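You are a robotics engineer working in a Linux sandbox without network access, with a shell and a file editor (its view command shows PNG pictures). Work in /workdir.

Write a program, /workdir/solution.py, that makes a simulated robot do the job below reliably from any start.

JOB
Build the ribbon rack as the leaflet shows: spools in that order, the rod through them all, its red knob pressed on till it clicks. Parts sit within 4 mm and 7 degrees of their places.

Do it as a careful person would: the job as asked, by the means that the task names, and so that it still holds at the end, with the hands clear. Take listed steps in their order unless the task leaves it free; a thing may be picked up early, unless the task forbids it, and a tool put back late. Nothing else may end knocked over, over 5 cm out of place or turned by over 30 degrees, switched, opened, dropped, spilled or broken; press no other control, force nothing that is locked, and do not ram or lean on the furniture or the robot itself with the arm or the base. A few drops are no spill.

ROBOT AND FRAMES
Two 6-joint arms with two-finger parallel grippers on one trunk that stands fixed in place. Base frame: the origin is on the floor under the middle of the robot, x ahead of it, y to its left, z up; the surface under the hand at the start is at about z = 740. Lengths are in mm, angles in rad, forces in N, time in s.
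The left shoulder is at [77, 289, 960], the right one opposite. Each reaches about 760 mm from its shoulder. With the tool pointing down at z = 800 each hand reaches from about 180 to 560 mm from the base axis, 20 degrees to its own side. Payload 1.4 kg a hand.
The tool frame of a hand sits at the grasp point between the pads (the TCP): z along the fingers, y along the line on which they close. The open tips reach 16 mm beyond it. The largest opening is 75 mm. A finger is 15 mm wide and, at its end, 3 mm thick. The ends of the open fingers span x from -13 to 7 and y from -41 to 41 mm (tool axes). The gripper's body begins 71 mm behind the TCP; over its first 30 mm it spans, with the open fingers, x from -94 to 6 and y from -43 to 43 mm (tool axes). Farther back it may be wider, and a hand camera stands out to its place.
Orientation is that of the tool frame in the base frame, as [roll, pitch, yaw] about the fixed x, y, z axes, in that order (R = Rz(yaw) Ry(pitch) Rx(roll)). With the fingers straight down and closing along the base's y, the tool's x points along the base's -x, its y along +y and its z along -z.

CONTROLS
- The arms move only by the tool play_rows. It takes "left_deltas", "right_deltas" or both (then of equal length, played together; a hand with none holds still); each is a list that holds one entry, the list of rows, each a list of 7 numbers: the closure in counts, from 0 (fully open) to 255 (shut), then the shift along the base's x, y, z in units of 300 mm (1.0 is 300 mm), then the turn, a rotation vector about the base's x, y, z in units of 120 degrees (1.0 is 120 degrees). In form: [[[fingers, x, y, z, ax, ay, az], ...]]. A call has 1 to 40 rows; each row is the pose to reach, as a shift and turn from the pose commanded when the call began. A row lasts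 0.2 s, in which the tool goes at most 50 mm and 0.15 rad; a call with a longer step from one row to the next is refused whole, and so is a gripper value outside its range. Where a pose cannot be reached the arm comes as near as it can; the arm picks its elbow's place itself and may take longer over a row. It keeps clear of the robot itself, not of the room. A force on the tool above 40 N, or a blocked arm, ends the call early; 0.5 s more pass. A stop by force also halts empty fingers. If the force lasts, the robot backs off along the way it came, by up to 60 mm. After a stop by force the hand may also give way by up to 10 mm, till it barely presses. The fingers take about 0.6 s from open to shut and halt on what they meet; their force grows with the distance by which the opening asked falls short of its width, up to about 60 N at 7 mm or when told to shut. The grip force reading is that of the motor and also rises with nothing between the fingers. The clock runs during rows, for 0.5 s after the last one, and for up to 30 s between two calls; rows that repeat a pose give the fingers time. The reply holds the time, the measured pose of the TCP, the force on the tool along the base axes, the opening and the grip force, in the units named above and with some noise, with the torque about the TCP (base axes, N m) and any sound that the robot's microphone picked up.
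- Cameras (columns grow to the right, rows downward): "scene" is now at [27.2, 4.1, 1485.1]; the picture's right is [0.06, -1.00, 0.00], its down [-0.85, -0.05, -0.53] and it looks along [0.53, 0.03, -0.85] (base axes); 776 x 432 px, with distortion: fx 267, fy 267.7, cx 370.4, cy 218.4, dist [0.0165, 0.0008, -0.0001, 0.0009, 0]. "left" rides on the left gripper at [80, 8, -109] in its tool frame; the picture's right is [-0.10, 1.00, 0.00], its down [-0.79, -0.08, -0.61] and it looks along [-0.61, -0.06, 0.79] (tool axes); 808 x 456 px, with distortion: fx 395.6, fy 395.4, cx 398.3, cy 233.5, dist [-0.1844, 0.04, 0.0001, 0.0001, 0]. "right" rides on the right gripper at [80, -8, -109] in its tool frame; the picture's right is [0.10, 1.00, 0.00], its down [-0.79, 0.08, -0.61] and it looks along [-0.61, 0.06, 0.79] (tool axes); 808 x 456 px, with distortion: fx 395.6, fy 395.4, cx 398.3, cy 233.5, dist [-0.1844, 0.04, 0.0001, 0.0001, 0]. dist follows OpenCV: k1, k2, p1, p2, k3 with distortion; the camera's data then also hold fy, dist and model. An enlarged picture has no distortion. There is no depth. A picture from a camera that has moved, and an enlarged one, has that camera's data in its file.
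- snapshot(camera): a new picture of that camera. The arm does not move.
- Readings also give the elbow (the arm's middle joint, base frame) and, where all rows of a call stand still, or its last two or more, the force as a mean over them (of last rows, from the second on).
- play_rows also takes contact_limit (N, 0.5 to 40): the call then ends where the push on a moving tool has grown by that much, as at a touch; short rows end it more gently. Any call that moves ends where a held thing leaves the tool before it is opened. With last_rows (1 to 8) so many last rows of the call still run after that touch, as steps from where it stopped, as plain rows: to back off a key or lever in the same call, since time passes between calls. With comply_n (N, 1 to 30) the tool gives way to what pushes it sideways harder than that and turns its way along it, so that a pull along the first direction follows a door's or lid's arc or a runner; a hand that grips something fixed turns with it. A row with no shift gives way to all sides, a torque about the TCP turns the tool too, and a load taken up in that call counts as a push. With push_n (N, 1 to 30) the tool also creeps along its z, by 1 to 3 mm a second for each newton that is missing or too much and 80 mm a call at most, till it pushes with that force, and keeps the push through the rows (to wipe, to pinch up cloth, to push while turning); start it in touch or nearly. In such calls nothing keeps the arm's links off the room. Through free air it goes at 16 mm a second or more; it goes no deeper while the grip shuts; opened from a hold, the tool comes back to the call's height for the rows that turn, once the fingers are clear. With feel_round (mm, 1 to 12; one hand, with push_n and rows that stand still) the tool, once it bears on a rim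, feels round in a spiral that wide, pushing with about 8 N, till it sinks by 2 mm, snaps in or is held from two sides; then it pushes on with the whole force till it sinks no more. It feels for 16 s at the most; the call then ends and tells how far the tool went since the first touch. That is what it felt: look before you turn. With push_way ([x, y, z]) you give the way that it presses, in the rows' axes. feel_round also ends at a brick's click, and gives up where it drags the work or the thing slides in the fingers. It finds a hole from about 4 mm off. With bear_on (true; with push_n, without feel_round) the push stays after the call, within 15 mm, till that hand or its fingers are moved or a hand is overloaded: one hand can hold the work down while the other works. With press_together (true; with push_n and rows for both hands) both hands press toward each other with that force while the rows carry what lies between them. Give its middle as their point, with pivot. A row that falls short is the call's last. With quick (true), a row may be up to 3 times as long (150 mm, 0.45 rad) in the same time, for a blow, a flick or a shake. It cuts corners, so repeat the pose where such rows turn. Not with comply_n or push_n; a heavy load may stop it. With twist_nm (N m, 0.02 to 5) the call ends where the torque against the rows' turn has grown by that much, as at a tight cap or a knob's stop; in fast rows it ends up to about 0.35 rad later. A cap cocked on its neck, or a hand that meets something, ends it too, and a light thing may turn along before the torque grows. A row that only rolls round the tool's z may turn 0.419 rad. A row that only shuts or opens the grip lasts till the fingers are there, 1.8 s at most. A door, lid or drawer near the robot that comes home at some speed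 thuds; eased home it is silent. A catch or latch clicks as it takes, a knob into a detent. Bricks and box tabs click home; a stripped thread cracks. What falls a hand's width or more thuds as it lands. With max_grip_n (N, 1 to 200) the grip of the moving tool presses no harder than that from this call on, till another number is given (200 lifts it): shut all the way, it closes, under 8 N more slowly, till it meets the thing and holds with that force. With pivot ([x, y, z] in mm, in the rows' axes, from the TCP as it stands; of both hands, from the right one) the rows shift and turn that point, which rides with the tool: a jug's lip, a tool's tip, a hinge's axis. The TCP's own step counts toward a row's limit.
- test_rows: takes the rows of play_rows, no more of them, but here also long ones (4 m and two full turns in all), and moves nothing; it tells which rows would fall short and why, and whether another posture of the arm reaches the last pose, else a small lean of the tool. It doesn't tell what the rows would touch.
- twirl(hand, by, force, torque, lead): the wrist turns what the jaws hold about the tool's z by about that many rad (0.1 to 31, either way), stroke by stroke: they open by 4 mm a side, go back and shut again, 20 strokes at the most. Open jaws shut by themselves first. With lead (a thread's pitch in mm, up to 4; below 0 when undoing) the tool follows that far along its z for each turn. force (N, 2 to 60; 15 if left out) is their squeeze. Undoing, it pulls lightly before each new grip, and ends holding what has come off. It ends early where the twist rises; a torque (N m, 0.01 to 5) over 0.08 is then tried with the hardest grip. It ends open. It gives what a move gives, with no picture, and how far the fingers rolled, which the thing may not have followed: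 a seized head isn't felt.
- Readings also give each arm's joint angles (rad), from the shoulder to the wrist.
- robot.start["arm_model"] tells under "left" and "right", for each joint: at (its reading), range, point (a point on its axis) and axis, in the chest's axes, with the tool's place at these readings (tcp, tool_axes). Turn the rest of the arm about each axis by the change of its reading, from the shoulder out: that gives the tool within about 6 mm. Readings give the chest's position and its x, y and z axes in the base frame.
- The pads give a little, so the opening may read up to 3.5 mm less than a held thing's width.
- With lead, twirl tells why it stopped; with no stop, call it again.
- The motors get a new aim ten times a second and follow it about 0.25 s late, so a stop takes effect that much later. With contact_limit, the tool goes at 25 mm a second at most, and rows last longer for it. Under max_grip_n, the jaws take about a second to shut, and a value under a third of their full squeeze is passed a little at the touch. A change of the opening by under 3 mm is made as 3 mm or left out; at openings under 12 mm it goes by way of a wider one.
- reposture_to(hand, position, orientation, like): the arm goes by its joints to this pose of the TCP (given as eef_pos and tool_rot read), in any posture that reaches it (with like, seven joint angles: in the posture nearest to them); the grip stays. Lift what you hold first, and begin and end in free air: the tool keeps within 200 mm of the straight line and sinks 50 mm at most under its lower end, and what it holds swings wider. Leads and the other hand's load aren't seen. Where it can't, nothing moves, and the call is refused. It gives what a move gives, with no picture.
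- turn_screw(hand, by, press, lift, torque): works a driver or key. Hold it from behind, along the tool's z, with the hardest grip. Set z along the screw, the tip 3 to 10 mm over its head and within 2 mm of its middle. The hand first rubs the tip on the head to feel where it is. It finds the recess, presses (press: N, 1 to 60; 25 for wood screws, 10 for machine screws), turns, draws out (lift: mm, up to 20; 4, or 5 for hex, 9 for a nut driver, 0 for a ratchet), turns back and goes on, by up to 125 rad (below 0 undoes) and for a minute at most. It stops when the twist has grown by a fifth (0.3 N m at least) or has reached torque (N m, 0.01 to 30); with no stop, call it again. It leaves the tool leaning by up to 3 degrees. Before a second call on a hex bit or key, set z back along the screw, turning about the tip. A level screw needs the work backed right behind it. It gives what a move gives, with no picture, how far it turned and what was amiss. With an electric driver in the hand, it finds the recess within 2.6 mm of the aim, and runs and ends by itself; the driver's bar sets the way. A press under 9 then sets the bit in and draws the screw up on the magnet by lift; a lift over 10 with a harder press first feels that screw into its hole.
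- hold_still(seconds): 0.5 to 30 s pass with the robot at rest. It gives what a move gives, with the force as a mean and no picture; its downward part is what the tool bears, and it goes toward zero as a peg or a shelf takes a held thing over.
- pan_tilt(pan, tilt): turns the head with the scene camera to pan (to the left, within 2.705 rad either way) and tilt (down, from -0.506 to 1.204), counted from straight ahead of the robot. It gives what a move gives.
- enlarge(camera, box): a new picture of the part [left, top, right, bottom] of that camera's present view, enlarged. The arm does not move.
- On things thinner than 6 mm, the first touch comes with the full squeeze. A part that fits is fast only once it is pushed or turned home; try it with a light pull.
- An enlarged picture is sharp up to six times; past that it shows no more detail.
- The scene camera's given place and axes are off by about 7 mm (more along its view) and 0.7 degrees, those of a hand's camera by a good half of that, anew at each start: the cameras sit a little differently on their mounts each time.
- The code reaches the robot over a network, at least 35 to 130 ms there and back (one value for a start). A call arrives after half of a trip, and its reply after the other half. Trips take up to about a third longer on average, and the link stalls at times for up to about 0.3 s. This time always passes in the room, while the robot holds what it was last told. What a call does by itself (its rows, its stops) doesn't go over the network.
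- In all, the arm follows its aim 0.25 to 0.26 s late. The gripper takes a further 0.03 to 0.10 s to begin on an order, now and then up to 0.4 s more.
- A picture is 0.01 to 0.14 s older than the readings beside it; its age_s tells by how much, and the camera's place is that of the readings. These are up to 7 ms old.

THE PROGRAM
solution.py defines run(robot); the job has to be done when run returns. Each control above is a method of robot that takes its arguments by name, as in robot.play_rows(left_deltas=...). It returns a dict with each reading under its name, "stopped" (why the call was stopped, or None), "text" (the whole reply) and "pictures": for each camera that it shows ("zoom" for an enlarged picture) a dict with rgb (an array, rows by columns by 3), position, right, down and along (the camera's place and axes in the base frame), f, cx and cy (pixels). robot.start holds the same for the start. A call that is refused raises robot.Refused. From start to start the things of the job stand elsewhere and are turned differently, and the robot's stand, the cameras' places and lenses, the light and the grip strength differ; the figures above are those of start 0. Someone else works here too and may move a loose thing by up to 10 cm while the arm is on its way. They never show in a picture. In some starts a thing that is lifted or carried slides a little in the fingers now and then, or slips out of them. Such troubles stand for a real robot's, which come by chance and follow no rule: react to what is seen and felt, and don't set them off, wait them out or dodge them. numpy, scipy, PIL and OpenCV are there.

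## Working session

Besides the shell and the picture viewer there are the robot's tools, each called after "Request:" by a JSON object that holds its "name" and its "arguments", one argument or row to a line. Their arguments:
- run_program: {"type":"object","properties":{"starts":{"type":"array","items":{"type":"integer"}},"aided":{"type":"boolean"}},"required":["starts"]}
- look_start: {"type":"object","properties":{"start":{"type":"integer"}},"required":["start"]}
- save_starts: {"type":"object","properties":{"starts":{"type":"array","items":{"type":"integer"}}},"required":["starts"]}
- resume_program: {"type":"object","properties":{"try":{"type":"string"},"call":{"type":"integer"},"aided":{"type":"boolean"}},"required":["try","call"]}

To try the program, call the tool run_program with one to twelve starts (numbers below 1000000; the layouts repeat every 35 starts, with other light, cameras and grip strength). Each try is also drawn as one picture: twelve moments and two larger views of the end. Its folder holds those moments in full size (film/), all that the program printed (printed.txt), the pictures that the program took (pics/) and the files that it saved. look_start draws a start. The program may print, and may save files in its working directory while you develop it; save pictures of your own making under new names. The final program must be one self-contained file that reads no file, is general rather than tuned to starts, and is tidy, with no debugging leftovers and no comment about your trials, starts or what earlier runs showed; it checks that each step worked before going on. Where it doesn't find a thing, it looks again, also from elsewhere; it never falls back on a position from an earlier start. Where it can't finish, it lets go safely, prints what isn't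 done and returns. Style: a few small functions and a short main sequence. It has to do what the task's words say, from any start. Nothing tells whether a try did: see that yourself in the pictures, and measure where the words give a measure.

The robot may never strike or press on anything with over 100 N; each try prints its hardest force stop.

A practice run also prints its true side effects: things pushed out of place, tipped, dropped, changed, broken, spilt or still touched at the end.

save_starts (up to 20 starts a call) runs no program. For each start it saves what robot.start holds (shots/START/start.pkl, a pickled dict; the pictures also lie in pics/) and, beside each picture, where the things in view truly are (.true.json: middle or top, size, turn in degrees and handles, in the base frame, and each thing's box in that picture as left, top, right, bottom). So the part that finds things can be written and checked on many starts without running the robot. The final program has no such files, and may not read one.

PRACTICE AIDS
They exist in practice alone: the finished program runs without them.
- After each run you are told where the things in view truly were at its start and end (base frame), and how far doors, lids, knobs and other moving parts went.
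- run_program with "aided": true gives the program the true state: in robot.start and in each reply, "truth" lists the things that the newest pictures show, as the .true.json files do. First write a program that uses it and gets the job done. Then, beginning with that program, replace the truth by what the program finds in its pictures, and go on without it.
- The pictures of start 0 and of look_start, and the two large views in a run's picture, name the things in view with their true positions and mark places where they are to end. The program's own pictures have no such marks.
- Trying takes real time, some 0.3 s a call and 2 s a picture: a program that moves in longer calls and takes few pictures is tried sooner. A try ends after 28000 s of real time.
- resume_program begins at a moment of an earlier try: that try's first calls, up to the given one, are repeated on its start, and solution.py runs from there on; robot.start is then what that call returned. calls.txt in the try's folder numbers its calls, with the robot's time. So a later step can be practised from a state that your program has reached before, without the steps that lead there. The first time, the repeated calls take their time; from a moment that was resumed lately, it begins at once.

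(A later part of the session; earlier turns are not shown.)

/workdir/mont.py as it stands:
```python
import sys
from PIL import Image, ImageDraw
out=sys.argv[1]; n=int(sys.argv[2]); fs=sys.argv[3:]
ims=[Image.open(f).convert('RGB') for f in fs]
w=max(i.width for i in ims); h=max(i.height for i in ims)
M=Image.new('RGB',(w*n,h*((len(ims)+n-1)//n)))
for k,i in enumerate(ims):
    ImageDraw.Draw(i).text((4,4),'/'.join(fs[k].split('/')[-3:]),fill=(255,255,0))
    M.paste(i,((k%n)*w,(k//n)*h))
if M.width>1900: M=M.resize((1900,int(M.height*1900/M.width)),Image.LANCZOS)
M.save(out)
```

View /workdir/start0/pics/000_scene.png

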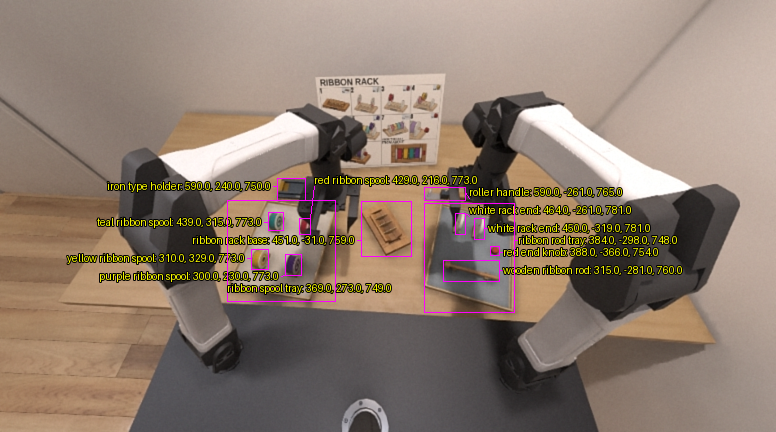

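```bash
cd /workdir && cat pm.py tab.py && python3 -c "
import pickle
for r in ('006','007','008','009'):
    P=pickle.load(open(f'runs/{r}_start22/pics.pkl','rb')); print(r,list(P))
" && ls runs/004_start2/pics && python3 tab.py && cat shots/0/pics/*scene*.true.json | head -c 3500; ls shots/0 shots/0/pics
```

```text
import sys,pickle
from PIL import Image, ImageDraw
import numpy as np
P=pickle.load(open(sys.argv[1]+'/pics.pkl','rb')); out=sys.argv[2]; n=int(sys.argv[3]); names=sys.argv[4:]
if not names: print(list(P)); sys.exit()
w,h=808,456
M=Image.new('RGB',(w*n,h*((len(names)+n-1)//n)))
for k,nm in enumerate(names):
    i=Image.fromarray(P[nm]['rgb']); ImageDraw.Draw(i).text((4,4),nm,fill=(255,0,255)); M.paste(i,((k%n)*w,(k//n)*h))
if M.width>1800: M=M.resize((1800,int(M.height*1800/M.width)),Image.LANCZOS)
M.save(out)
import json,pickle,glob
for s in range(35):
    T={}
    for c in ['scene','left','right']:
        for t in json.load(open(f'shots/{s}/pics/000_{c}.true.json'))['things']:
            T[(t['name'],tuple(t['centre']))]=t
    d=pickle.load(open(f'shots/{s}/start.pkl','rb'))
    print('==',s,'f',d['pictures']['scene']['f'],d['pictures']['scene']['rgb'].shape,d['pictures']['left']['f'],d['pictures']['left']['rgb'].shape,d['left_eef_pos'],d['right_eef_pos'],d['chest position'])
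    print('   '+'; '.join(f"{k[0].replace('ribbon ','')} {[int(x) for x in t['centre']]} {t['yaw']:.0f}"+(f" {[int(x) for x in t['size']]}" if s<3 else '') for k,t in T.items()))
006 ['b0', 'bz0', 'b1', 'bz1', 'b2', 'bz2', 'b3', 'bz3', 'b4', 'bz4', 'b5', 'bz5']
007 ['s0', 's0z', 's1', 's1z', 's2', 's2z', 'd0', 'd0z', 'k0', 'k0z', 'e0', 'e0z', 'e1', 'e1z', 'e2', 'e2z', 'e3', 'e3z', 'e4', 'e4z', 'e5', 'e5z', 'e6', 'e6z', 'k1', 'k1z', 'k2', 'k2z', 'k3', 'k3z', 'k4', 'k4z', 'k5', 'k5z']
008 ['d0', 'd0z', 'e1', 'e1z', 'e2', 'e2z', 'e3', 'e3z', 'e4', 'e4z', 'e5', 'e5z', 'e6', 'e6z', 'k1', 'k1z', 'k2', 'k2z', 'k3', 'k3z', 'k4', 'k4z', 'k5', 'k5z', 'k6', 'k6z']
009 ['b0', 'b0z', 'b1', 'b1z', 'b2', 'b2z', 'b3', 'b3z', 'b4', 'b4z', 'sq', 'full', 'tall', 'dh0', 'dh0z', 'dt0', 'dt0z', 'dh1', 'dh1z', 'dt1', 'dt1z', 'dh2', 'dh2z', 'dt2', 'dt2z', 'd', 'dz', 'e0', 'e0z', 'e1', 'e1z', 'own75', 'ownf75', 'own20', 'ownf20', 'own0', 'ownf0', 'g0', 'g0z', 'f0', 'f0z', 'g45', 'g45z', 'f45', 'f45z', 'g90', 'g90z', 'f90', 'f90z']
000_left.json
000_left.png
000_right.json
000_right.png
000_scene.json
000_scene.png
002_scene.json
002_scene.png
003_zoom.json
003_zoom.png
004_zoom.json
004_zoom.png
005_zoom.json
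005_zoom.png
006_zoom.json
006_zoom.png
007_zoom.json
007_zoom.png
008_zoom.json
008_zoom.png
009_zoom.json
009_zoom.png
010_zoom.json
010_zoom.png
011_zoom.json
011_zoom.png
012_zoom.json
012_zoom.png
013_zoom.json
013_zoom.png
== 0 f 267.0 (432, 776, 3) 395.6 (456, 808, 3) [318.7, 102.0, 964.6] [334.2, -210.5, 992.0] [0.1, -0.1, 960.0]
   rack base [451, -31, 759] -150 [170, 88, 39]; red spool [429, 216, 773] -6 [54, 54, 24]; yellow spool [310, 329, 773] -6 [54, 54, 24]; teal spool [439, 315, 773] -6 [54, 54, 24]; purple spool [300, 230, 773] -6 [54, 54, 24]; white rack end [464, -261, 781] -104 [8, 56, 70]; white rack end [450, -319, 781] -104 [8, 56, 70]; wooden rod [315, -281, 760] -100 [22, 22, 158]; red end knob [388, -366, 754] -104 [22, 22, 17]; rod tray [384, -298, 748] -104 [240, 300, 17]; spool tray [369, 273, 749] -96 [240, 300, 18]; roller handle [590, -261, 765] -90 [194, 32, 49]; iron type holder [590, 240, 750] -90 [211, 84, 21]
== 1 f 346.4 (432, 776, 3) 395.6 (456, 808, 3) [297.1, 262.5, 1021.1] [272.4, -18.4, 964.8] [0.1, -0.3, 960.0]
   rack base [441, 114, 759] -41 [170, 88, 39]; red spool [435, 385, 773] 5 [54, 54, 24]; yellow spool [297, 474, 773] 5 [54, 54, 24]; teal spool [427, 484, 773] 5 [54, 54, 24]; purple spool [305, 374, 773] 5 [54, 54, 24]; white rack end [461, -95, 781] -84 [8, 56, 70]; white rack end [467, -155, 781] -84 [8, 56, 70]; wooden rod [328, -164, 760] -81 [22, 22, 158]; red end knob [424, -220, 754] -84 [22, 22, 17]; rod tray [397, -157, 748] -84 [240, 300, 17]; spool tray [366, 429, 749] -85 [240, 300, 18]; roller handle [590, -111, 765] -90 [194, 32, 49]; iron type holder [590, 390, 750] -90 [211, 84, 21]
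== 2 f 369.2 (432, 776, 3) 395.6 (456, 808, 3) [271.1, 446.6, 1022.2] [250.0, -476.3, 1000.5] [-0.1, 0.0, 960.0]
   rack base [554, -60, 759] -158 [170, 88, 39]; red spool [568, 232, 773] 4 [54, 54, 24]; yellow spool [432, 323, 773] 4 [54, 54, 24]; teal spool [561, 332, 773] 4 [54, 54, 24]; purple spool [438, 223, 773] 4 [54, 54, 24]; white rack end [598, -234, 781] -95 [8, 56, 70]; white rack end [593, -294, 781] -95 [8, 56, 70]; wooden rod [454, -276, 760] -92 [22, 22, 158]; red end knob [538, -349, 754] -95 [22, 22, 17]; spool tray [500, 277, 749] -86 [240, 300, 18]; rod tray [524, -282, 748] -95 [240, 300, 17]
== 3 f 267.9 (432, 776, 3) 395.6 (456, 808, 3) [285.4, 175.3, 1007.1] [265.1, -64.2, 1011.2] [0.1, 0.0, 960.1]
   rack base [401, 58, 759] 110; red spool [410, 273, 773] -2; yellow spool [284, 378, 773] -2; teal spool [414, 373, 773] -2; purple spool [280, 278, 773] -2; white rack end [428, -212, 781] -86; white rack end [433, -271, 781] -86; wooden rod [293, -277, 760] -82; red end knob [388, -335, 754] -86; spool tray [347, 326, 749] -92; rod tray [363, -272, 748] -86; iron type holder [590, 290, 750] -90
== 4 f 311.2 (432, 776, 3) 395.6 (456, 808, 3) [278.4, 183.8, 1017.7] [320.0, -94.9, 964.7] [0.1, 0.0, 959.8]
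   rack base [452, 99, 759] 7; red spool [467, 321, 773] 0; yellow spool [336, 420, 773] 0; teal spool [466, 421, 773] 0; purple spool [337, 320, 773] 0; white rack end [477, -175, 781] -84; white rack end [483, -235, 781] -84; wooden rod [343, -244, 760] -81; red end knob [439, -299, 754] -84; rod tray [413, -237, 748] -84; spool tray [401, 370, 749] -90; roller handle [640, -161, 765] -90
== 5 f 352.7 (432, 776, 3) 395.6 (456, 808, 3) [303.5, 137.6, 995.8] [261.5, -457.5, 1017.8] [0.0, 0.1, 960.0]
   rack base [558, 28, 759] 60; red spool [586, 231, 773] 4; yellow spool [450, 321, 773] 4; teal spool [579, 331, 773] 4; purple spool [457, 222, 773] 4; white rack end [587, -192, 781] -98; white rack end [579, -252, 781] -98; wooden rod [441, -228, 760] -94; red end knob [522, -305, 754] -98; spool tray [518, 276, 749] -86; rod tray [510, -238, 748] -98
== 6 f 292.6 (432, 776, 3) 395.6 (456, 808, 3) [317.8, 235.6, 964.8] [323.6, -83.9, 964.8] [-0.0, -0.0, 960.2]
   rack base [477, 141, 759] 160; red spool [484, 338, 773] -4; yellow spool [361, 446, 773] -4; teal spool [490, 438, 773] -4; purple spool [354, 346, 773] -4; white rack end [473, -112, 781] -77; white rack end [487, -170, 781] -77; wooden rod [349, -197, 760] -74; red end knob [452, -240, 754] -77; rod tray [417, -181, 748] -77; spool tray [422, 392, 749] -94; roller handle [640, -161, 765] -90; iron type holder [640, 340, 750] -90
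== 7 f 297.7 (432, 776, 3) 395.6 (456, 808, 3) [340.4, 201.1, 964.5] [266.9, -457.1, 986.4] [0.1, -0.2, 960.1]
   rack base [489, 58, 759] 65; red spool [463, 252, 773] 0; yellow spool [333, 351, 773] 0; teal spool [463, 352, 773] 0; purple spool [333, 251, 773] 0; white rack end [492, -227, 781] -95; white rack end [487, -287, 781] -95; wooden rod [348, -269, 760] -92; red end knob [432, -342, 754] -95; spool tray [398, 302, 749] -90; rod tray [418, -276, 748] -95; iron type holder [640, 290, 750] -90
== 8 f 281.5 (432, 776, 3) 395.6 (456, 808, 3) [254.1, 476.2, 964.5] [268.1, -450.4, 1009.0] [-0.0, -0.1, 960.2]
   rack base [506, 45, 759] 142; red spool [538, 260, 773] 1; yellow spool [406, 357, 773] 1; teal spool [536, 360, 773] 1; purple spool [408, 257, 773] 1; white rack end [563, -189, 781] -88; white rack end [566, -249, 781] -88; wooden rod [426, -250, 760] -84; red end knob [519, -311, 754] -88; spool tray [472, 308, 749] -89; rod tray [496, -247, 748] -88
== 9 f 275.5 (432, 776, 3) 395.6 (456, 808, 3) [351.2, 180.7, 964.8] [285.2, -428.9, 963.6] [-0.2, -0.0, 960.1]
   rack base [437, 90, 759] -8; red spool [485, 273, 773] -4; yellow spool [362, 382, 773] -4; teal spool [492, 372, 773] -4; purple spool [355, 282, 773] -4; white rack end [505, -115, 781] -83; white rack end [512, -175, 781] -83; wooden rod [373, -187, 760] -80; red end knob [470, -240, 754] -83; spool tray [423, 327, 749] -94; rod tray [442, -178, 748] -83; iron type holder [640, 290, 750] -90
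== 10 f 352.9 (432, 776, 3) 395.6 (456, 808, 3) [316.5, 107.0, 964.8] [263.8, -461.5, 1028.5] [-0.0, 0.0, 959.9]
   rack base [464, 31, 759] 63; red spool [480, 233, 773] 5; yellow spool [342, 321, 773] 5; teal spool [471, 332, 773] 5; purple spool [350, 222, 773] 5; white rack end [496, -196, 781] -79; white rack end [508, -255, 781] -79; wooden rod [369, -277, 760] -76; red end knob [470, -323, 754] -79; spool tray [411, 277, 749] -85; rod tray [438, -263, 748] -79; iron type holder [640, 240, 750] -90
== 11 f 319.9 (432, 776, 3) 395.6 (456, 808, 3) [302.5, 140.6, 1011.9] [266.4, -452.4, 1021.0] [0.1, -0.0, 960.1]
   rack base [466, 34, 759] -165; red spool [505, 249, 773] -1; yellow spool [377, 351, 773] -1; teal spool [507, 349, 773] -1; purple spool [375, 251, 773] -1; white rack end [521, -189, 781] -81; white rack end [530, -248, 781] -81; wooden rod [391, -265, 760] -78; red end knob [491, -315, 754] -81; spool tray [441, 300, 749] -91; rod tray [461, -254, 748] -81
== 12 f 265.6 (432, 776, 3) 395.6 (456, 808, 3) [278.8, 434.3, 991.4] [301.3, -144.6, 1009.4] [-0.1, -0.2, 959.8]
   rack base [514, -51, 759] 52; red spool [572, 188, 773] 5; yellow spool [434, 276, 773] 5; teal spool [563, 287, 773] 5; purple spool [443, 176, 773] 5; white rack end [595, -287, 781] -104; white rack end [580, -346, 781] -104; wooden rod [445, -307, 760] -101; red end knob [517, -392, 754] -104; rod tray [513, -324, 748] -104; spool tray [503, 232, 749] -85
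== 13 f 344.3 (432, 776, 3) 395.6 (456, 808, 3) [337.0, 206.8, 964.6] [271.4, -445.6, 962.2] [0.0, 0.0, 959.9]
   rack base [399, 5, 759] 35; red spool [434, 304, 773] 1; yellow spool [303, 402, 773] 1; teal spool [433, 404, 773] 1; purple spool [304, 302, 773] 1; white rack end [465, -187, 781] -93; white rack end [462, -247, 781] -93; wooden rod [322, -235, 760] -89; red end knob [409, -304, 754] -93; spool tray [369, 353, 749] -89; rod tray [392, -238, 748] -93; iron type holder [590, 290, 750] -90; roller handle [590, -211, 765] -90
== 14 f 356.8 (432, 776, 3) 395.6 (456, 808, 3) [313.4, 241.5, 1031.8] [300.4, -396.0, 962.0] [-0.1, -0.1, 960.0]
   rack base [423, 160, 759] 144; red spool [476, 350, 773] 4; yellow spool [340, 442, 773] 4; teal spool [469, 450, 773] 4; purple spool [346, 342, 773] 4; white rack end [516, -78, 781] -97; white rack end [508, -137, 781] -97; wooden rod [370, -115, 760] -94; red end knob [451, -191, 754] -97; spool tray [408, 396, 749] -86; rod tray [439, -124, 748] -97
== 15 f 303.7 (432, 776, 3) 395.6 (456, 808, 3) [265.0, 457.2, 963.1] [258.2, -470.9, 964.4] [0.1, 0.1, 960.1]
   rack base [572, 16, 759] 26; red spool [573, 221, 773] -8; yellow spool [458, 339, 773] -8; teal spool [587, 320, 773] -8; purple spool [444, 240, 773] -8; white rack end [595, -260, 781] -99; white rack end [586, -319, 781] -99; wooden rod [448, -291, 760] -96; red end knob [527, -370, 754] -99; spool tray [515, 280, 749] -98; rod tray [517, -303, 748] -99
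== 16 f 267.7 (432, 776, 3) 395.6 (456, 808, 3) [298.1, 150.2, 991.7] [265.3, -456.9, 962.9] [-0.1, 0.0, 959.8]
   rack base [536, 19, 759] 149; red spool [513, 244, 773] -8; yellow spool [398, 362, 773] -8; teal spool [527, 343, 773] -8; purple spool [384, 263, 773] -8; white rack end [569, -197, 781] -92; white rack end [566, -257, 781] -92; wooden rod [426, -246, 760] -89; red end knob [514, -315, 754] -92; spool tray [456, 303, 749] -98; rod tray [496, -249, 748] -92
== 17 f 289.9 (432, 776, 3) 395.6 (456, 808, 3) [309.2, 128.2, 1001.4] [263.9, -68.8, 1000.2] [0.2, 0.1, 959.9]
   rack base [488, 47, 759] -97; red spool [471, 278, 773] 5; yellow spool [333, 366, 773] 5; teal spool [462, 377, 773] 5; purple spool [341, 266, 773] 5; white rack end [493, -149, 781] -87; white rack end [495, -209, 781] -87; wooden rod [355, -210, 760] -84; red end knob [448, -271, 754] -87; spool tray [402, 322, 749] -85; rod tray [425, -207, 748] -87; iron type holder [640, 290, 750] -90
== 18 f 294.4 (432, 776, 3) 395.6 (456, 808, 3) [285.4, 173.7, 998.1] [265.8, -67.2, 1015.2] [0.2, 0.0, 960.1]
   rack base [434, 88, 759] -76; red spool [437, 321, 773] -1; yellow spool [309, 423, 773] -1; teal spool [439, 421, 773] -1; purple spool [307, 323, 773] -1; white rack end [461, -155, 781] -85; white rack end [467, -215, 781] -85; wooden rod [327, -223, 760] -81; red end knob [423, -279, 754] -85; spool tray [373, 372, 749] -91; rod tray [397, -216, 748] -85; iron type holder [590, 340, 750] -90; roller handle [590, -161, 765] -90
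== 19 f 270.0 (432, 776, 3) 395.6 (456, 808, 3) [266.9, 58.3, 964.7] [296.0, -154.9, 1016.9] [0.0, 0.0, 960.0]
   rack base [450, -70, 759] -147; red spool [436, 148, 773] -4; yellow spool [313, 256, 773] -4; teal spool [443, 247, 773] -4; purple spool [306, 156, 773] -4; white rack end [416, -243, 781] -92; white rack end [414, -303, 781] -92; wooden rod [274, -293, 760] -89; red end knob [362, -361, 754] -92; spool tray [375, 202, 749] -94; rod tray [344, -296, 748] -92; iron type holder [590, 190, 750] -90; roller handle [590, -311, 765] -90
== 20 f 273.4 (432, 776, 3) 395.6 (456, 808, 3) [325.8, 225.3, 964.6] [294.9, -406.4, 962.0] [-0.0, -0.0, 960.0]
   rack base [464, 132, 759] -37; red spool [529, 376, 773] -3; yellow spool [404, 482, 773] -3; teal spool [534, 476, 773] -3; purple spool [399, 383, 773] -3; white rack end [523, -112, 781] -85; white rack end [529, -171, 781] -85; wooden rod [389, -179, 760] -82; red end knob [484, -236, 754] -85; spool tray [466, 429, 749] -93; rod tray [458, -173, 748] -85
== 21 f 283.8 (432, 776, 3) 395.6 (456, 808, 3) [305.3, 135.4, 964.8] [268.6, -454.5, 964.9] [-0.1, -0.0, 960.1]
   rack base [533, 27, 759] 33; red spool [511, 207, 773] -6; yellow spool [392, 320, 773] -6; teal spool [521, 306, 773] -6; purple spool [381, 220, 773] -6; white rack end [546, -146, 781] -91; white rack end [545, -206, 781] -91; wooden rod [405, -197, 760] -88; red end knob [493, -265, 754] -91; spool tray [451, 263, 749] -96; rod tray [475, -199, 748] -91
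== 22 f 268.5 (432, 776, 3) 395.6 (456, 808, 3) [266.3, 60.7, 964.9] [362.2, -237.7, 964.4] [0.1, -0.1, 960.0]
   rack base [451, -74, 759] -164; red spool [490, 234, 773] 1; yellow spool [359, 333, 773] 1; teal spool [488, 334, 773] 1; purple spool [360, 233, 773] 1; white rack end [495, -234, 781] -93; white rack end [491, -294, 781] -93; wooden rod [352, -281, 760] -90; red end knob [438, -351, 754] -93; rod tray [422, -285, 748] -93; roller handle [640, -261, 765] -90; spool tray [424, 284, 749] -89
== 23 f 354.3 (432, 776, 3) 395.6 (456, 808, 3) [318.9, 233.9, 1015.2] [282.1, -430.6, 994.6] [0.3, 0.0, 960.1]
   rack base [406, 63, 759] 134; red spool [463, 282, 773] 2; yellow spool [329, 376, 773] 2; teal spool [459, 382, 773] 2; purple spool [333, 276, 773] 2; white rack end [515, -119, 781] -86; white rack end [519, -179, 781] -86; wooden rod [379, -183, 760] -83; red end knob [473, -242, 754] -86; spool tray [396, 329, 749] -88; rod tray [449, -178, 748] -86; iron type holder [640, 290, 750] -90
== 24 f 342.4 (432, 776, 3) 395.6 (456, 808, 3) [304.0, 137.6, 1014.2] [314.7, -112.5, 965.0] [0.2, -0.1, 959.8]
   rack base [374, 8, 759] 153; red spool [424, 243, 773] -8; yellow spool [310, 361, 773] -8; teal spool [438, 342, 773] -8; purple spool [295, 262, 773] -8; white rack end [436, -213, 781] -99; white rack end [427, -272, 781] -99; wooden rod [289, -245, 760] -96; red end knob [368, -323, 754] -99; rod tray [358, -256, 748] -99; spool tray [367, 302, 749] -98; roller handle [590, -211, 765] -90; iron type holder [590, 290, 750] -90
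== 25 f 288.0 (432, 776, 3) 395.6 (456, 808, 3) [315.3, 111.7, 964.5] [297.7, -151.7, 1009.1] [0.1, -0.2, 960.0]
   rack base [563, -40, 759] 93; red spool [525, 208, 773] -5; yellow spool [403, 318, 773] -5; teal spool [533, 308, 773] -5; purple spool [395, 219, 773] -5; white rack end [568, -272, 781] -87; white rack end [571, -332, 781] -87; wooden rod [431, -333, 760] -84; red end knob [524, -394, 754] -87; spool tray [464, 263, 749] -95; rod tray [501, -330, 748] -87; iron type holder [690, 240, 750] -90
== 26 f 278.5 (432, 776, 3) 395.6 (456, 808, 3) [218.9, 506.9, 994.8] [291.4, -411.5, 961.8] [0.1, 0.0, 959.9]
   rack base [522, 128, 759] -29; red spool [541, 344, 773] 1; yellow spool [409, 441, 773] 1; teal spool [539, 444, 773] 1; purple spool [411, 341, 773] 1; white rack end [516, -95, 781] -90; white rack end [516, -155, 781] -90; wooden rod [376, -150, 760] -87; red end knob [466, -215, 754] -90; rod tray [446, -150, 748] -90; spool tray [475, 393, 749] -89
== 27 f 364.6 (432, 776, 3) 395.6 (456, 808, 3) [302.0, 142.2, 965.4] [311.1, -123.7, 964.6] [-0.1, -0.1, 959.9]
   rack base [481, 24, 759] 60; red spool [480, 247, 773] 4; yellow spool [343, 337, 773] 4; teal spool [472, 347, 773] 4; purple spool [350, 237, 773] 4; white rack end [475, -227, 781] -93; white rack end [472, -287, 781] -93; wooden rod [333, -275, 760] -89; red end knob [420, -344, 754] -93; rod tray [403, -278, 748] -93; spool tray [411, 292, 749] -86; roller handle [640, -211, 765] -90; iron type holder [640, 290, 750] -90
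== 28 f 334.2 (432, 776, 3) 395.6 (456, 808, 3) [302.6, 254.0, 964.6] [322.1, -87.1, 965.0] [0.1, -0.1, 960.1]
   rack base [396, 89, 759] -7; red spool [415, 325, 773] -6; yellow spool [295, 437, 773] -6; teal spool [424, 424, 773] -6; purple spool [285, 337, 773] -6; white rack end [439, -140, 781] -80; white rack end [450, -199, 781] -80; wooden rod [311, -219, 760] -77; red end knob [411, -267, 754] -80; spool tray [355, 381, 749] -96; rod tray [380, -207, 748] -80; roller handle [590, -161, 765] -90; iron type holder [590, 340, 750] -90
== 29 f 284.3 (432, 776, 3) 395.6 (456, 808, 3) [269.3, 447.6, 1013.9] [249.2, -473.3, 995.0] [0.0, -0.0, 959.8]
   rack base [462, -10, 759] -171; red spool [530, 188, 773] -3; yellow spool [406, 295, 773] -3; teal spool [536, 288, 773] -3; purple spool [400, 195, 773] -3; white rack end [532, -230, 781] -82; white rack end [540, -289, 781] -82; wooden rod [401, -304, 760] -79; red end knob [500, -356, 754] -82; rod tray [471, -294, 748] -82; spool tray [468, 242, 749] -93
== 30 f 266.7 (432, 776, 3) 395.6 (456, 808, 3) [223.1, 503.9, 1025.8] [288.3, -415.9, 961.1] [0.1, -0.1, 960.1]
   rack base [549, 121, 759] 162; red spool [577, 375, 773] -3; yellow spool [451, 480, 773] -3; teal spool [581, 475, 773] -3; purple spool [447, 381, 773] -3; white rack end [599, -120, 781] -82; white rack end [607, -180, 781] -82; wooden rod [467, -193, 760] -79; red end knob [565, -246, 754] -82; rod tray [537, -184, 748] -82; spool tray [514, 428, 749] -93
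== 31 f 342.2 (432, 776, 3) 395.6 (456, 808, 3) [290.8, 268.5, 1018.6] [293.7, -405.9, 962.7] [0.1, 0.1, 960.2]
   rack base [541, 141, 759] 171; red spool [520, 372, 773] 5; yellow spool [382, 461, 773] 5; teal spool [512, 471, 773] 5; purple spool [390, 361, 773] 5; white rack end [527, -85, 781] -83; white rack end [534, -145, 781] -83; wooden rod [394, -156, 760] -80; red end knob [491, -210, 754] -83; spool tray [451, 416, 749] -85; rod tray [464, -148, 748] -83
== 32 f 332.3 (432, 776, 3) 395.6 (456, 808, 3) [312.0, 118.2, 964.7] [255.2, -95.5, 1012.0] [0.1, -0.1, 960.1]
   rack base [387, 48, 759] 107; red spool [407, 253, 773] -1; yellow spool [279, 356, 773] -1; teal spool [409, 353, 773] -1; purple spool [277, 256, 773] -1; white rack end [459, -230, 781] -106; white rack end [443, -288, 781] -106; wooden rod [310, -246, 760] -102; red end knob [379, -332, 754] -106; spool tray [343, 304, 749] -91; rod tray [377, -264, 748] -106; iron type holder [590, 290, 750] -90; roller handle [590, -211, 765] -90
== 33 f 304.3 (432, 776, 3) 395.6 (456, 808, 3) [305.3, 322.8, 964.7] [301.3, -391.4, 961.3] [-0.1, -0.2, 959.9]
   rack base [423, 183, 759] -166; red spool [494, 387, 773] 0; yellow spool [363, 486, 773] 0; teal spool [493, 487, 773] 0; purple spool [364, 386, 773] 0; white rack end [517, -116, 781] -98; white rack end [508, -175, 781] -98; wooden rod [370, -151, 760] -95; red end knob [450, -228, 754] -98; spool tray [428, 436, 749] -90; rod tray [440, -161, 748] -98; iron type holder [640, 390, 750] -90
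== 34 f 347.8 (432, 776, 3) 395.6 (456, 808, 3) [297.4, 151.2, 1008.8] [281.6, -432.3, 1003.6] [-0.2, 0.1, 960.0]
   rack base [458, 59, 759] 126; red spool [423, 271, 773] -3; yellow spool [298, 378, 773] -3; teal spool [428, 371, 773] -3; purple spool [293, 278, 773] -3; white rack end [464, -132, 781] -93; white rack end [461, -192, 781] -93; wooden rod [322, -180, 760] -90; red end knob [408, -249, 754] -93; spool tray [361, 324, 749] -93; rod tray [392, -183, 748] -93; iron type holder [590, 290, 750] -90; roller handle [590, -211, 765] -90
{"time_s": 0.0, "things": [{"name": "ribbon rack base", "centre": [451.0, -31.0, 759.0], "size": [170.0, 88.0, 39.0], "yaw": -150.0, "tilt": 0, "foot_top_z": [740.0, 779.0], "box": [361, 201, 411, 256]}, {"name": "red ribbon spool", "centre": [429.0, 216.0, 773.0], "size": [54.0, 54.0, 24.0], "yaw": -6.0, "tilt": 90, "foot_top_z": [746.0, 801.0], "box": [299, 218, 310, 234]}, {"name": "yellow ribbon spool", "centre": [310.0, 329.0, 773.0], "size": [54.0, 54.0, 24.0], "yaw": -6.0, "tilt": 90, "foot_top_z": [746.0, 801.0], "box": [251, 249, 268, 269]}, {"name": "teal ribbon spool", "centre": [439.0, 315.0, 773.0], "size": [54.0, 54.0, 24.0], "yaw": -6.0, "tilt": 90, "foot_top_z": [746.0, 801.0], "box": [268, 212, 283, 230]}, {"name": "purple ribbon spool", "centre": [300.0, 230.0, 773.0], "size": [54.0, 54.0, 24.0], "yaw": -6.0, "tilt": 90, "foot_top_z": [746.0, 801.0], "box": [285, 254, 301, 275]}, {"name": "white rack end", "centre": [464.0, -261.0, 781.0], "size": [8.0, 56.0, 70.0], "yaw": -104.0, "tilt": 0, "foot_top_z": [746.0, 816.0], "box": [455, 213, 465, 234]}, {"name": "white rack end", "centre": [450.0, -319.0, 781.0], "size": [8.0, 56.0, 70.0], "yaw": -104.0, "tilt": 0, "foot_top_z": [746.0, 816.0], "box": [474, 218, 484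, 239]}, {"name": "wooden ribbon rod", "centre": [315.0, -281.0, 760.0], "size": [22.0, 22.0, 158.0], "yaw": -100.0, "tilt": 90, "foot_top_z": [749.0, 771.0], "box": [443, 260, 499, 281]}, {"name": "red end knob", "centre": [388.0, -366.0, 754.0], "size": [22.0, 22.0, 17.0], "yaw": -104.0, "tilt": 0, "foot_top_z": [746.0, 763.0], "box": [490, 246, 499, 255]}, {"name": "ribbon rod tray", "centre": [384.0, -298.0, 748.0], "size": [240.0, 300.0, 17.0], "yaw": -104.0, "tilt": 0, "foot_top_z": [740.0, 757.0], "box": [424, 203, 514, 312]}, {"name": "ribbon spool tray", "centre": [369.0, 273.0, 749.0], "size": [240.0, 300.0, 18.0], "yaw": -96.0, "tilt": 0, "foot_top_z": [740.0, 758.0], "box": [227, 200, 335, 301]}, {"name": "roller handle", "centre": [590.0, -261.0, 765.0], "size": [194.0, 32.0, 49.0], "yaw": -90.0, "tilt": 0, "foot_top_z": [740.0, 789.0], "box": [424, 187, 465, 200]}, {"name": "iron type holder", "centre": [590.0, 240.0, 750.0], "size": [211.0, 84.0, 21.0], "yaw": -90.0, "tilt": 0, "foot_top_z": [740.0, 761.0], "box": [277, 178, 305, 200]}]}shots/0:
pics
start.pkl

shots/0/pics:
000_left.json
000_left.png
000_left.true.json
000_right.json
000_right.png
000_right.true.json
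000_scene.json
000_scene.png
000_scene.true.json
```

```bash
cd /workdir && python3 pm.py runs/009_start22 /tmp/a.png 3 b0 b0z b2z dh0z dt0z e0 e1z own20 g45 && python3 pm.py runs/008_start22 /tmp/b.png 3 d0 e1 e2 e4z e5 k1 k2 k3z k5z && python3 mont.py /tmp/c.png 3 runs/004_start2/pics/00[2-9]*.png runs/004_start2/pics/010*.png
```

```text
(no output)
```

View /tmp/a.png

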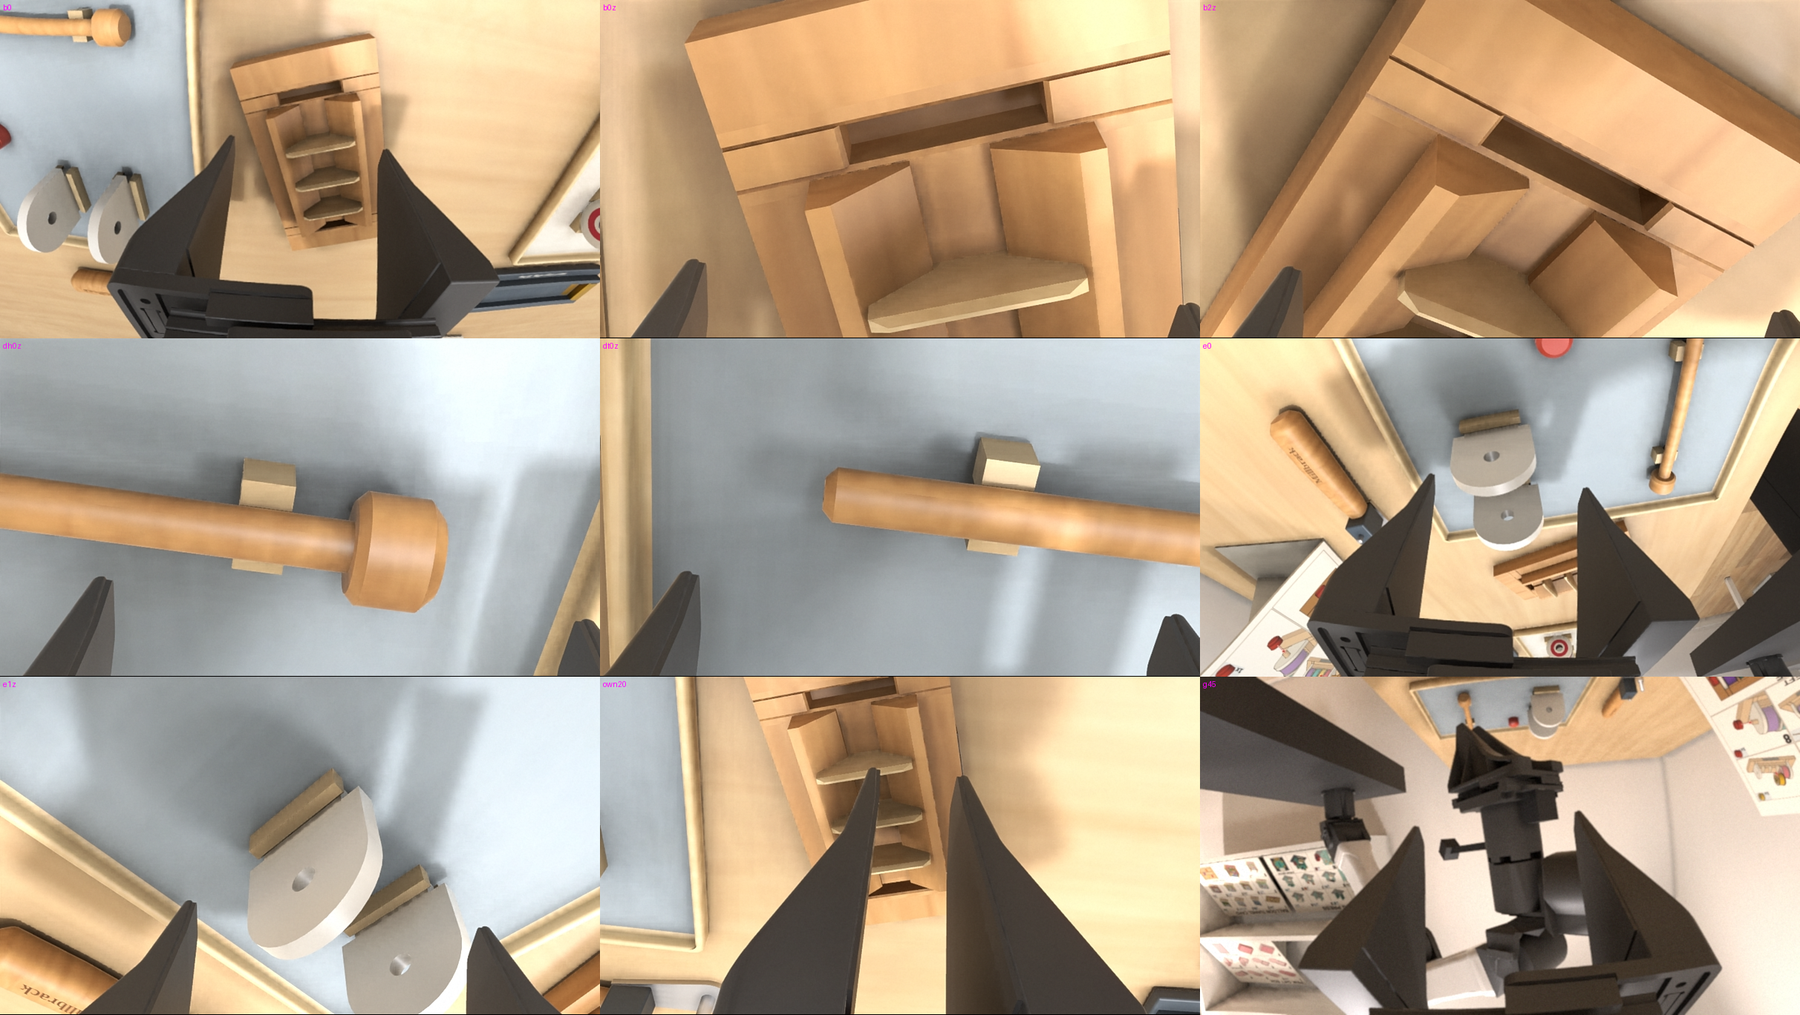

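View /tmp/b.png

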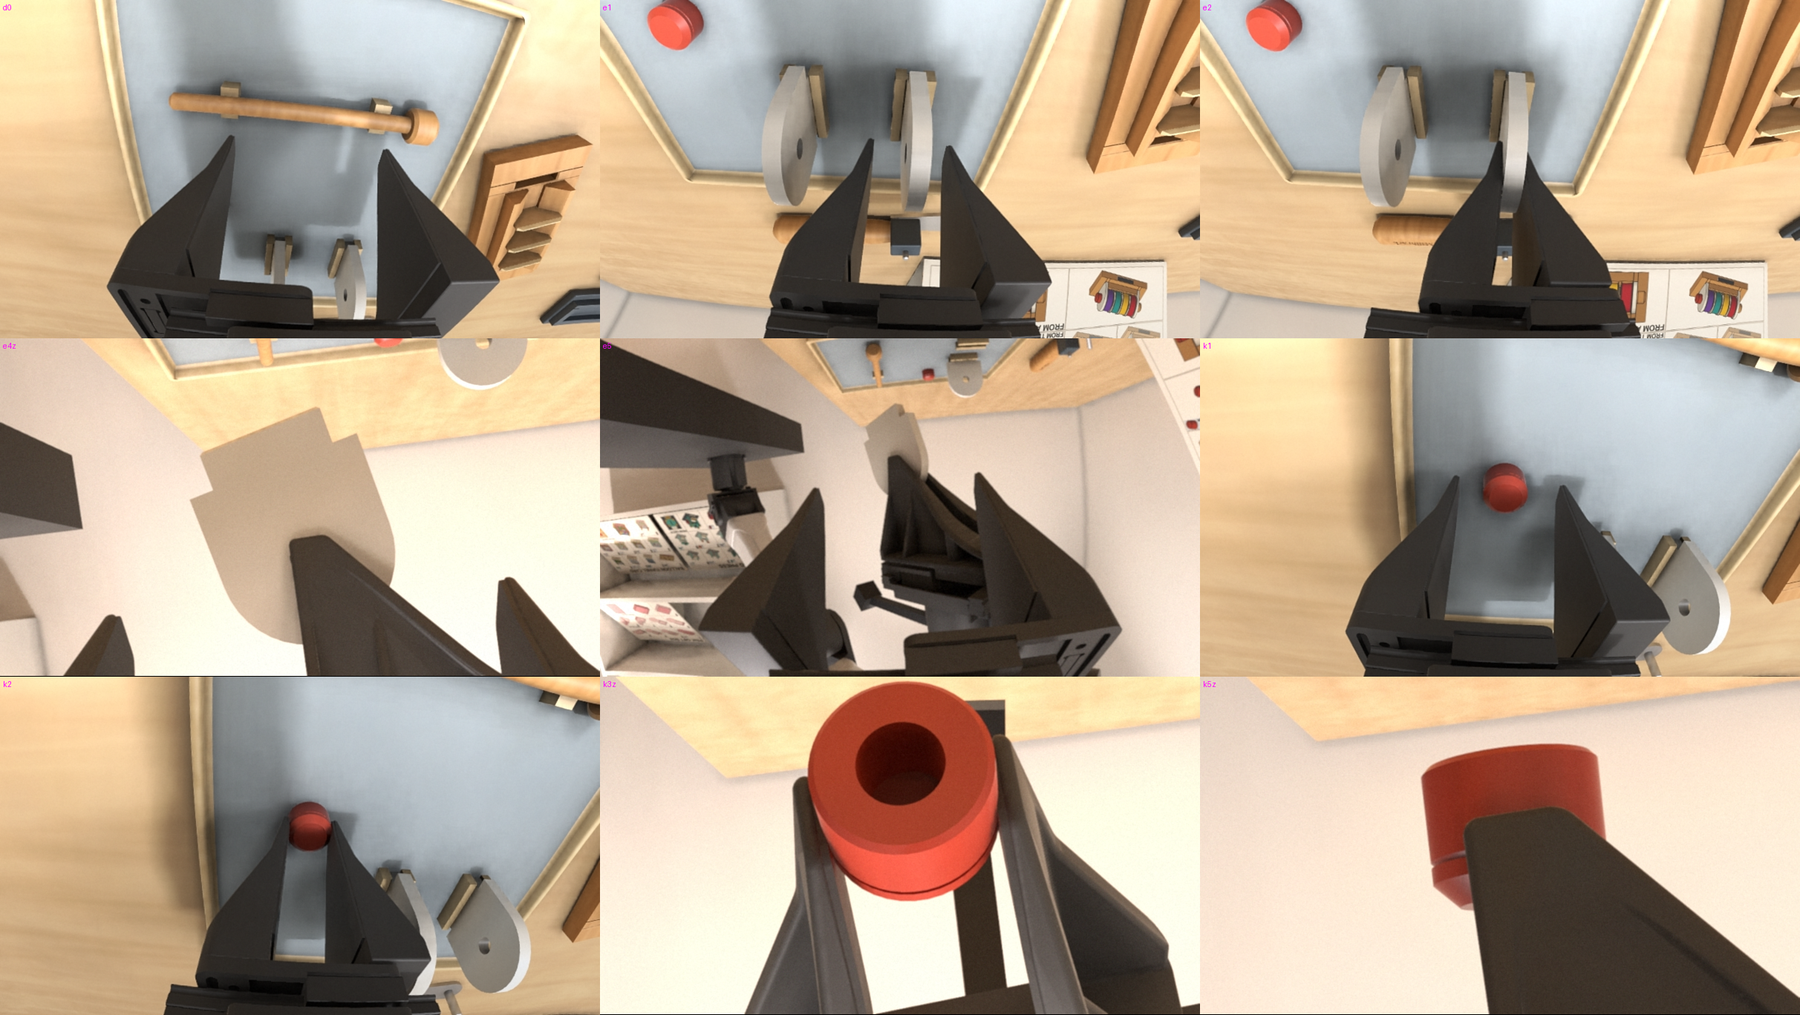

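View /tmp/c.png

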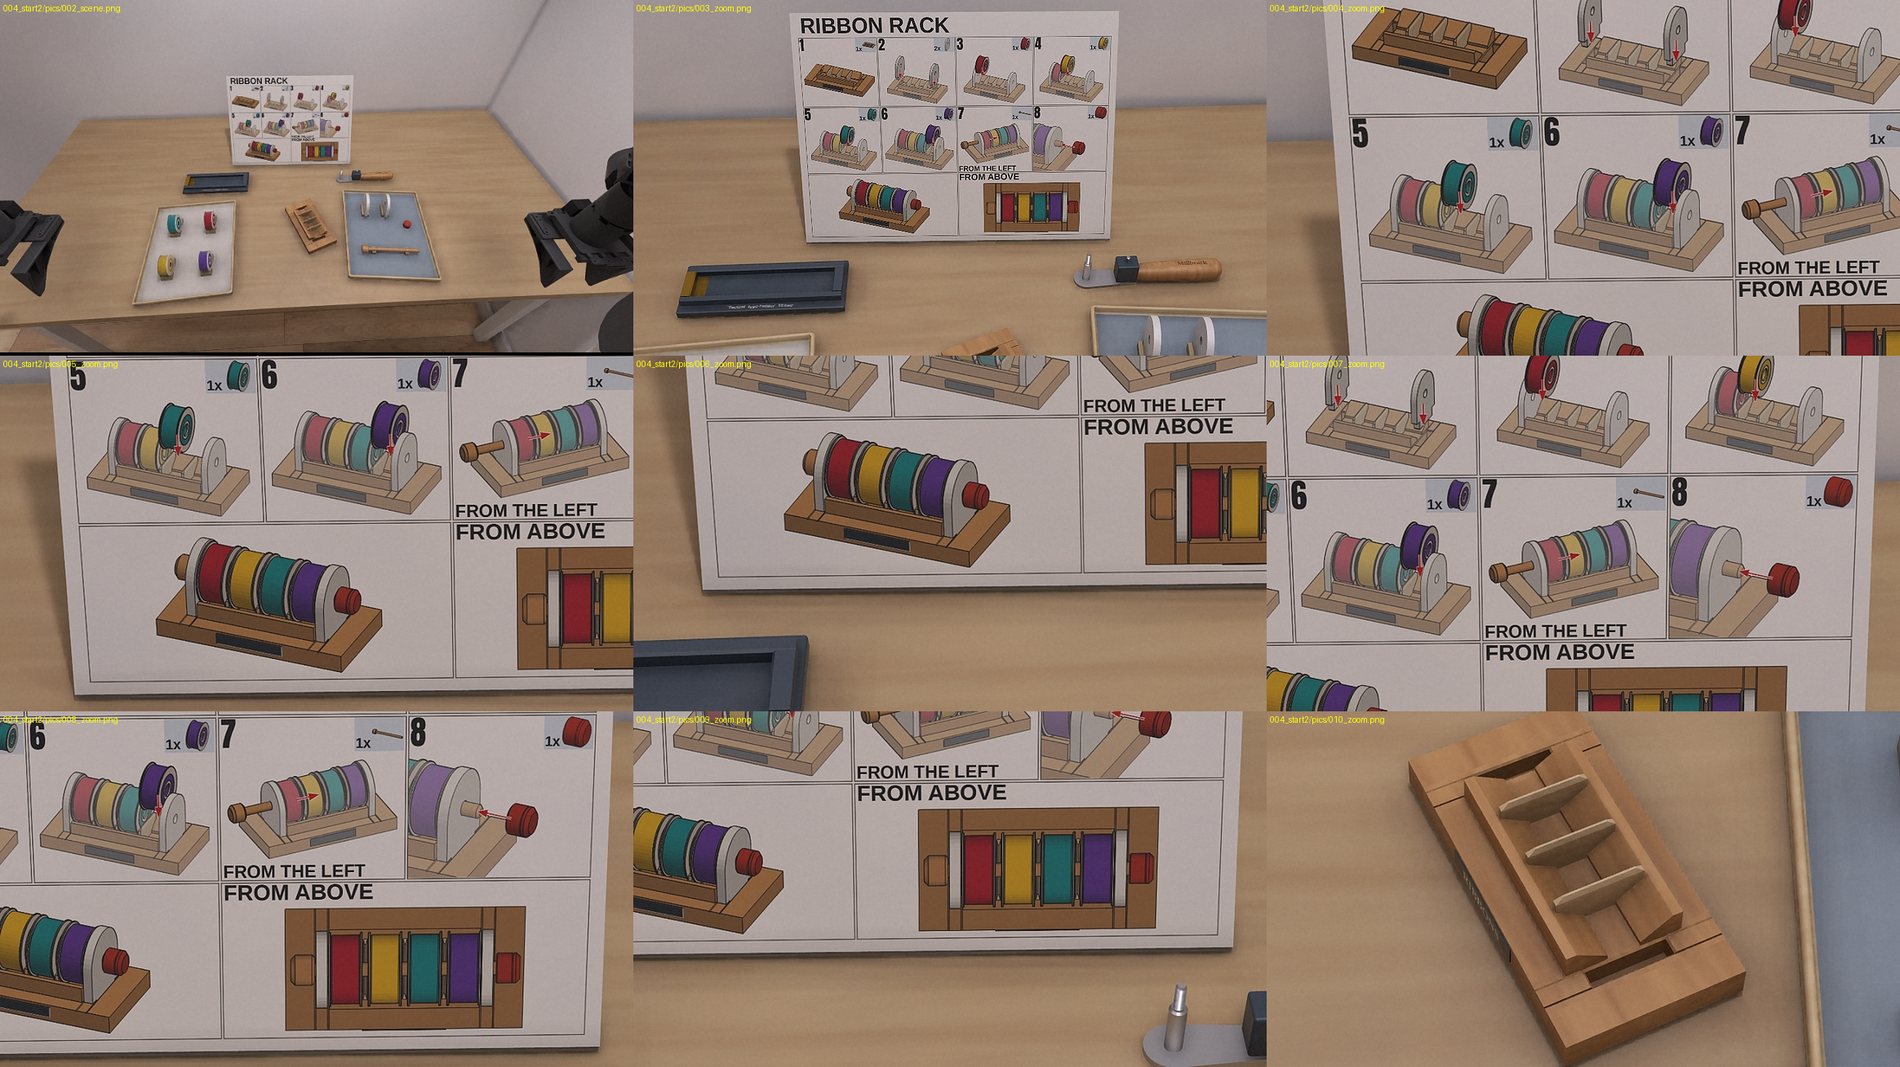

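```bash
cd /workdir && python3 - <<'E'
import pickle,numpy as np
np.set_printoptions(precision=3,suppress=True)
d=pickle.load(open('shots/0/start.pkl','rb'))
print([k for k in d])
for s in ('left','right'):
    m=d['arm_model'][s]
    for k,v in m.items(): print(s,k,np.array(v).tolist())
print(d['text'])
print({k:(v if k!='rgb' else v.shape) for k,v in d['pictures']['left'].items()})
P=pickle.load(open('runs/009_start22/pics.pkl','rb'))
for n in ('b0','b0z'): print({k:(v if k!='rgb' else v.shape) for k,v in P[n].items()})
E
python3 mont.py /tmp/all.png 5 $(for i in $(seq 0 34); do echo shots/$i/pics/000_scene.png; done)
```

```text
['stopped', 'text', 'time', 'left_eef_pos', 'left_tool_rot', 'left_wrist_force', 'left_moment', 'left_gripper_width', 'left_grip_force', 'left_joint angles', 'left_elbow', 'right_eef_pos', 'right_tool_rot', 'right_wrist_force', 'right_moment', 'right_gripper_width', 'right_grip_force', 'right_joint angles', 'right_elbow', 'chest position', 'chest axes', 'head pan, tilt', 'pictures', 'arm_model']
left at [0.58067, 0.34453, 0.0, 1.47969, 1.31493, 1.57341, 0.57962]
left range [[-2.58309, 3.01942], [-1.53589, 2.05949], [0.0, 0.0], [0.03491, 3.05433], [-1.53589, 1.53589], [0.03491, 3.10669], [-2.05949, 2.05949]]
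left point [[60.0, 300.0, -40.9], [76.7, 289.0, 0.0], [76.7, 289.0, 0.0], [151.3, 240.1, 248.5], [362.1, 101.7, 245.2], [395.3, 80.0, 171.3], [362.4, 101.7, 135.9]]
left axis [[0.0, 0.0, -1.0], [0.5486, 0.8361, 0.0], [0.0, 0.0, 0.0], [0.5486, 0.8361, 0.0], [0.5486, 0.8361, 0.0], [0.8361, -0.5486, 0.0024], [-0.0035, -0.0009, 1.0]]
left slides [False, False, False, False, False, False, False]
left tcp [318.9, 101.9, 4.7]
left tool_axes [[-1.0, 0.001, -0.0035], [0.001, 1.0, 0.0009], [0.0035, 0.0009, -1.0]]
right at [0.2721, 0.22113, 0.0, 1.5303, 1.38666, 1.56521, 0.27]
right range [[-2.58309, 3.01942], [-1.53589, 2.05949], [0.0, 0.0], [0.03491, 3.05433], [-1.53589, 1.53589], [0.03491, 3.10669], [-2.05949, 2.05949]]
right point [[60.0, -300.0, -40.9], [79.3, -294.6, 0.0], [79.3, -294.6, 0.0], [135.0, -279.0, 257.6], [377.5, -211.4, 272.6], [415.8, -200.7, 198.7], [377.9, -211.1, 163.3]]
right axis [[0.0, 0.0, 1.0], [-0.2688, 0.9632, 0.0], [0.0, 0.0, 0.0], [-0.2688, 0.9632, 0.0], [-0.2688, 0.9632, 0.0], [-0.9632, -0.2688, -0.0035], [0.0019, 0.0063, -1.0]]
right slides [False, False, False, False, False, False, False]
right tcp [334.1, -210.4, 32.2]
right tool_axes [[-1.0, -0.0021, -0.0019], [-0.0021, 1.0, 0.0063], [0.0019, 0.0063, -1.0]]
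time: 0.0
left_eef_pos: [318.7, 102.0, 964.6]
left_tool_rot: [3.14, 0.003, 3.14]
left_wrist_force: [-0.5, -0.2, 0.3]
left_moment: [0.01, 0.02, -0.01]
left_gripper_width: 75.1
left_grip_force: 0.1
left_joint angles: [0.581, 0.344, 0.0, 1.48, 1.314, 1.574, 0.579]
left_elbow: [151.0, 240.0, 1208.1]
right_eef_pos: [334.2, -210.5, 992.0]
right_tool_rot: [3.135, 0.001, -3.14]
right_wrist_force: [0.1, 0.1, 0.1]
right_moment: [-0.03, -0.03, 0.02]
right_gripper_width: 75.1
right_grip_force: 0.1
right_joint angles: [0.272, 0.222, 0.0, 1.531, 1.386, 1.566, 0.271]
right_elbow: [135.0, -278.9, 1217.8]
chest position: [0.1, -0.1, 960.0]
chest axes: [[1.0, 0.0, 0.0], [0.0, 1.0, 0.0], [0.0, 0.0, 1.0]]
head pan, tilt: [0.058, 1.011]
{'position': array([ 238.1,  109.9, 1073.3]), 'right': array([0.098, 0.995, 0.003]), 'down': array([ 0.785, -0.079,  0.615]), 'along': array([ 0.612, -0.058, -0.788]), 'f': 395.6, 'cx': 398.3, 'cy': 233.5, 'fy': 395.4, 'dist': array([-0.184,  0.04 ,  0.   ,  0.   ,  0.   ]), 'model': 'radial', 'age_s': 0.029, 'rgb': (456, 808, 3)}
{'position': array([326.8, -96.7, 929.8]), 'right': array([-0.103,  0.995,  0.009]), 'down': array([0.784, 0.076, 0.616]), 'along': array([ 0.612,  0.071, -0.788]), 'f': 395.6, 'cx': 398.3, 'cy': 233.5, 'fy': 395.4, 'dist': array([-0.184,  0.04 ,  0.   ,  0.   ,  0.   ]), 'model': 'radial', 'age_s': 0.042, 'rgb': (456, 808, 3)}
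{'position': array([326.8, -96.7, 929.8]), 'right': array([-0.103,  0.995,  0.009]), 'down': array([0.784, 0.076, 0.616]), 'along': array([ 0.612,  0.071, -0.788]), 'f': 1242.8, 'cx': 403.3, 'cy': 513.2, 'age_s': 0.046, 'rgb': (455, 808, 3)}
```

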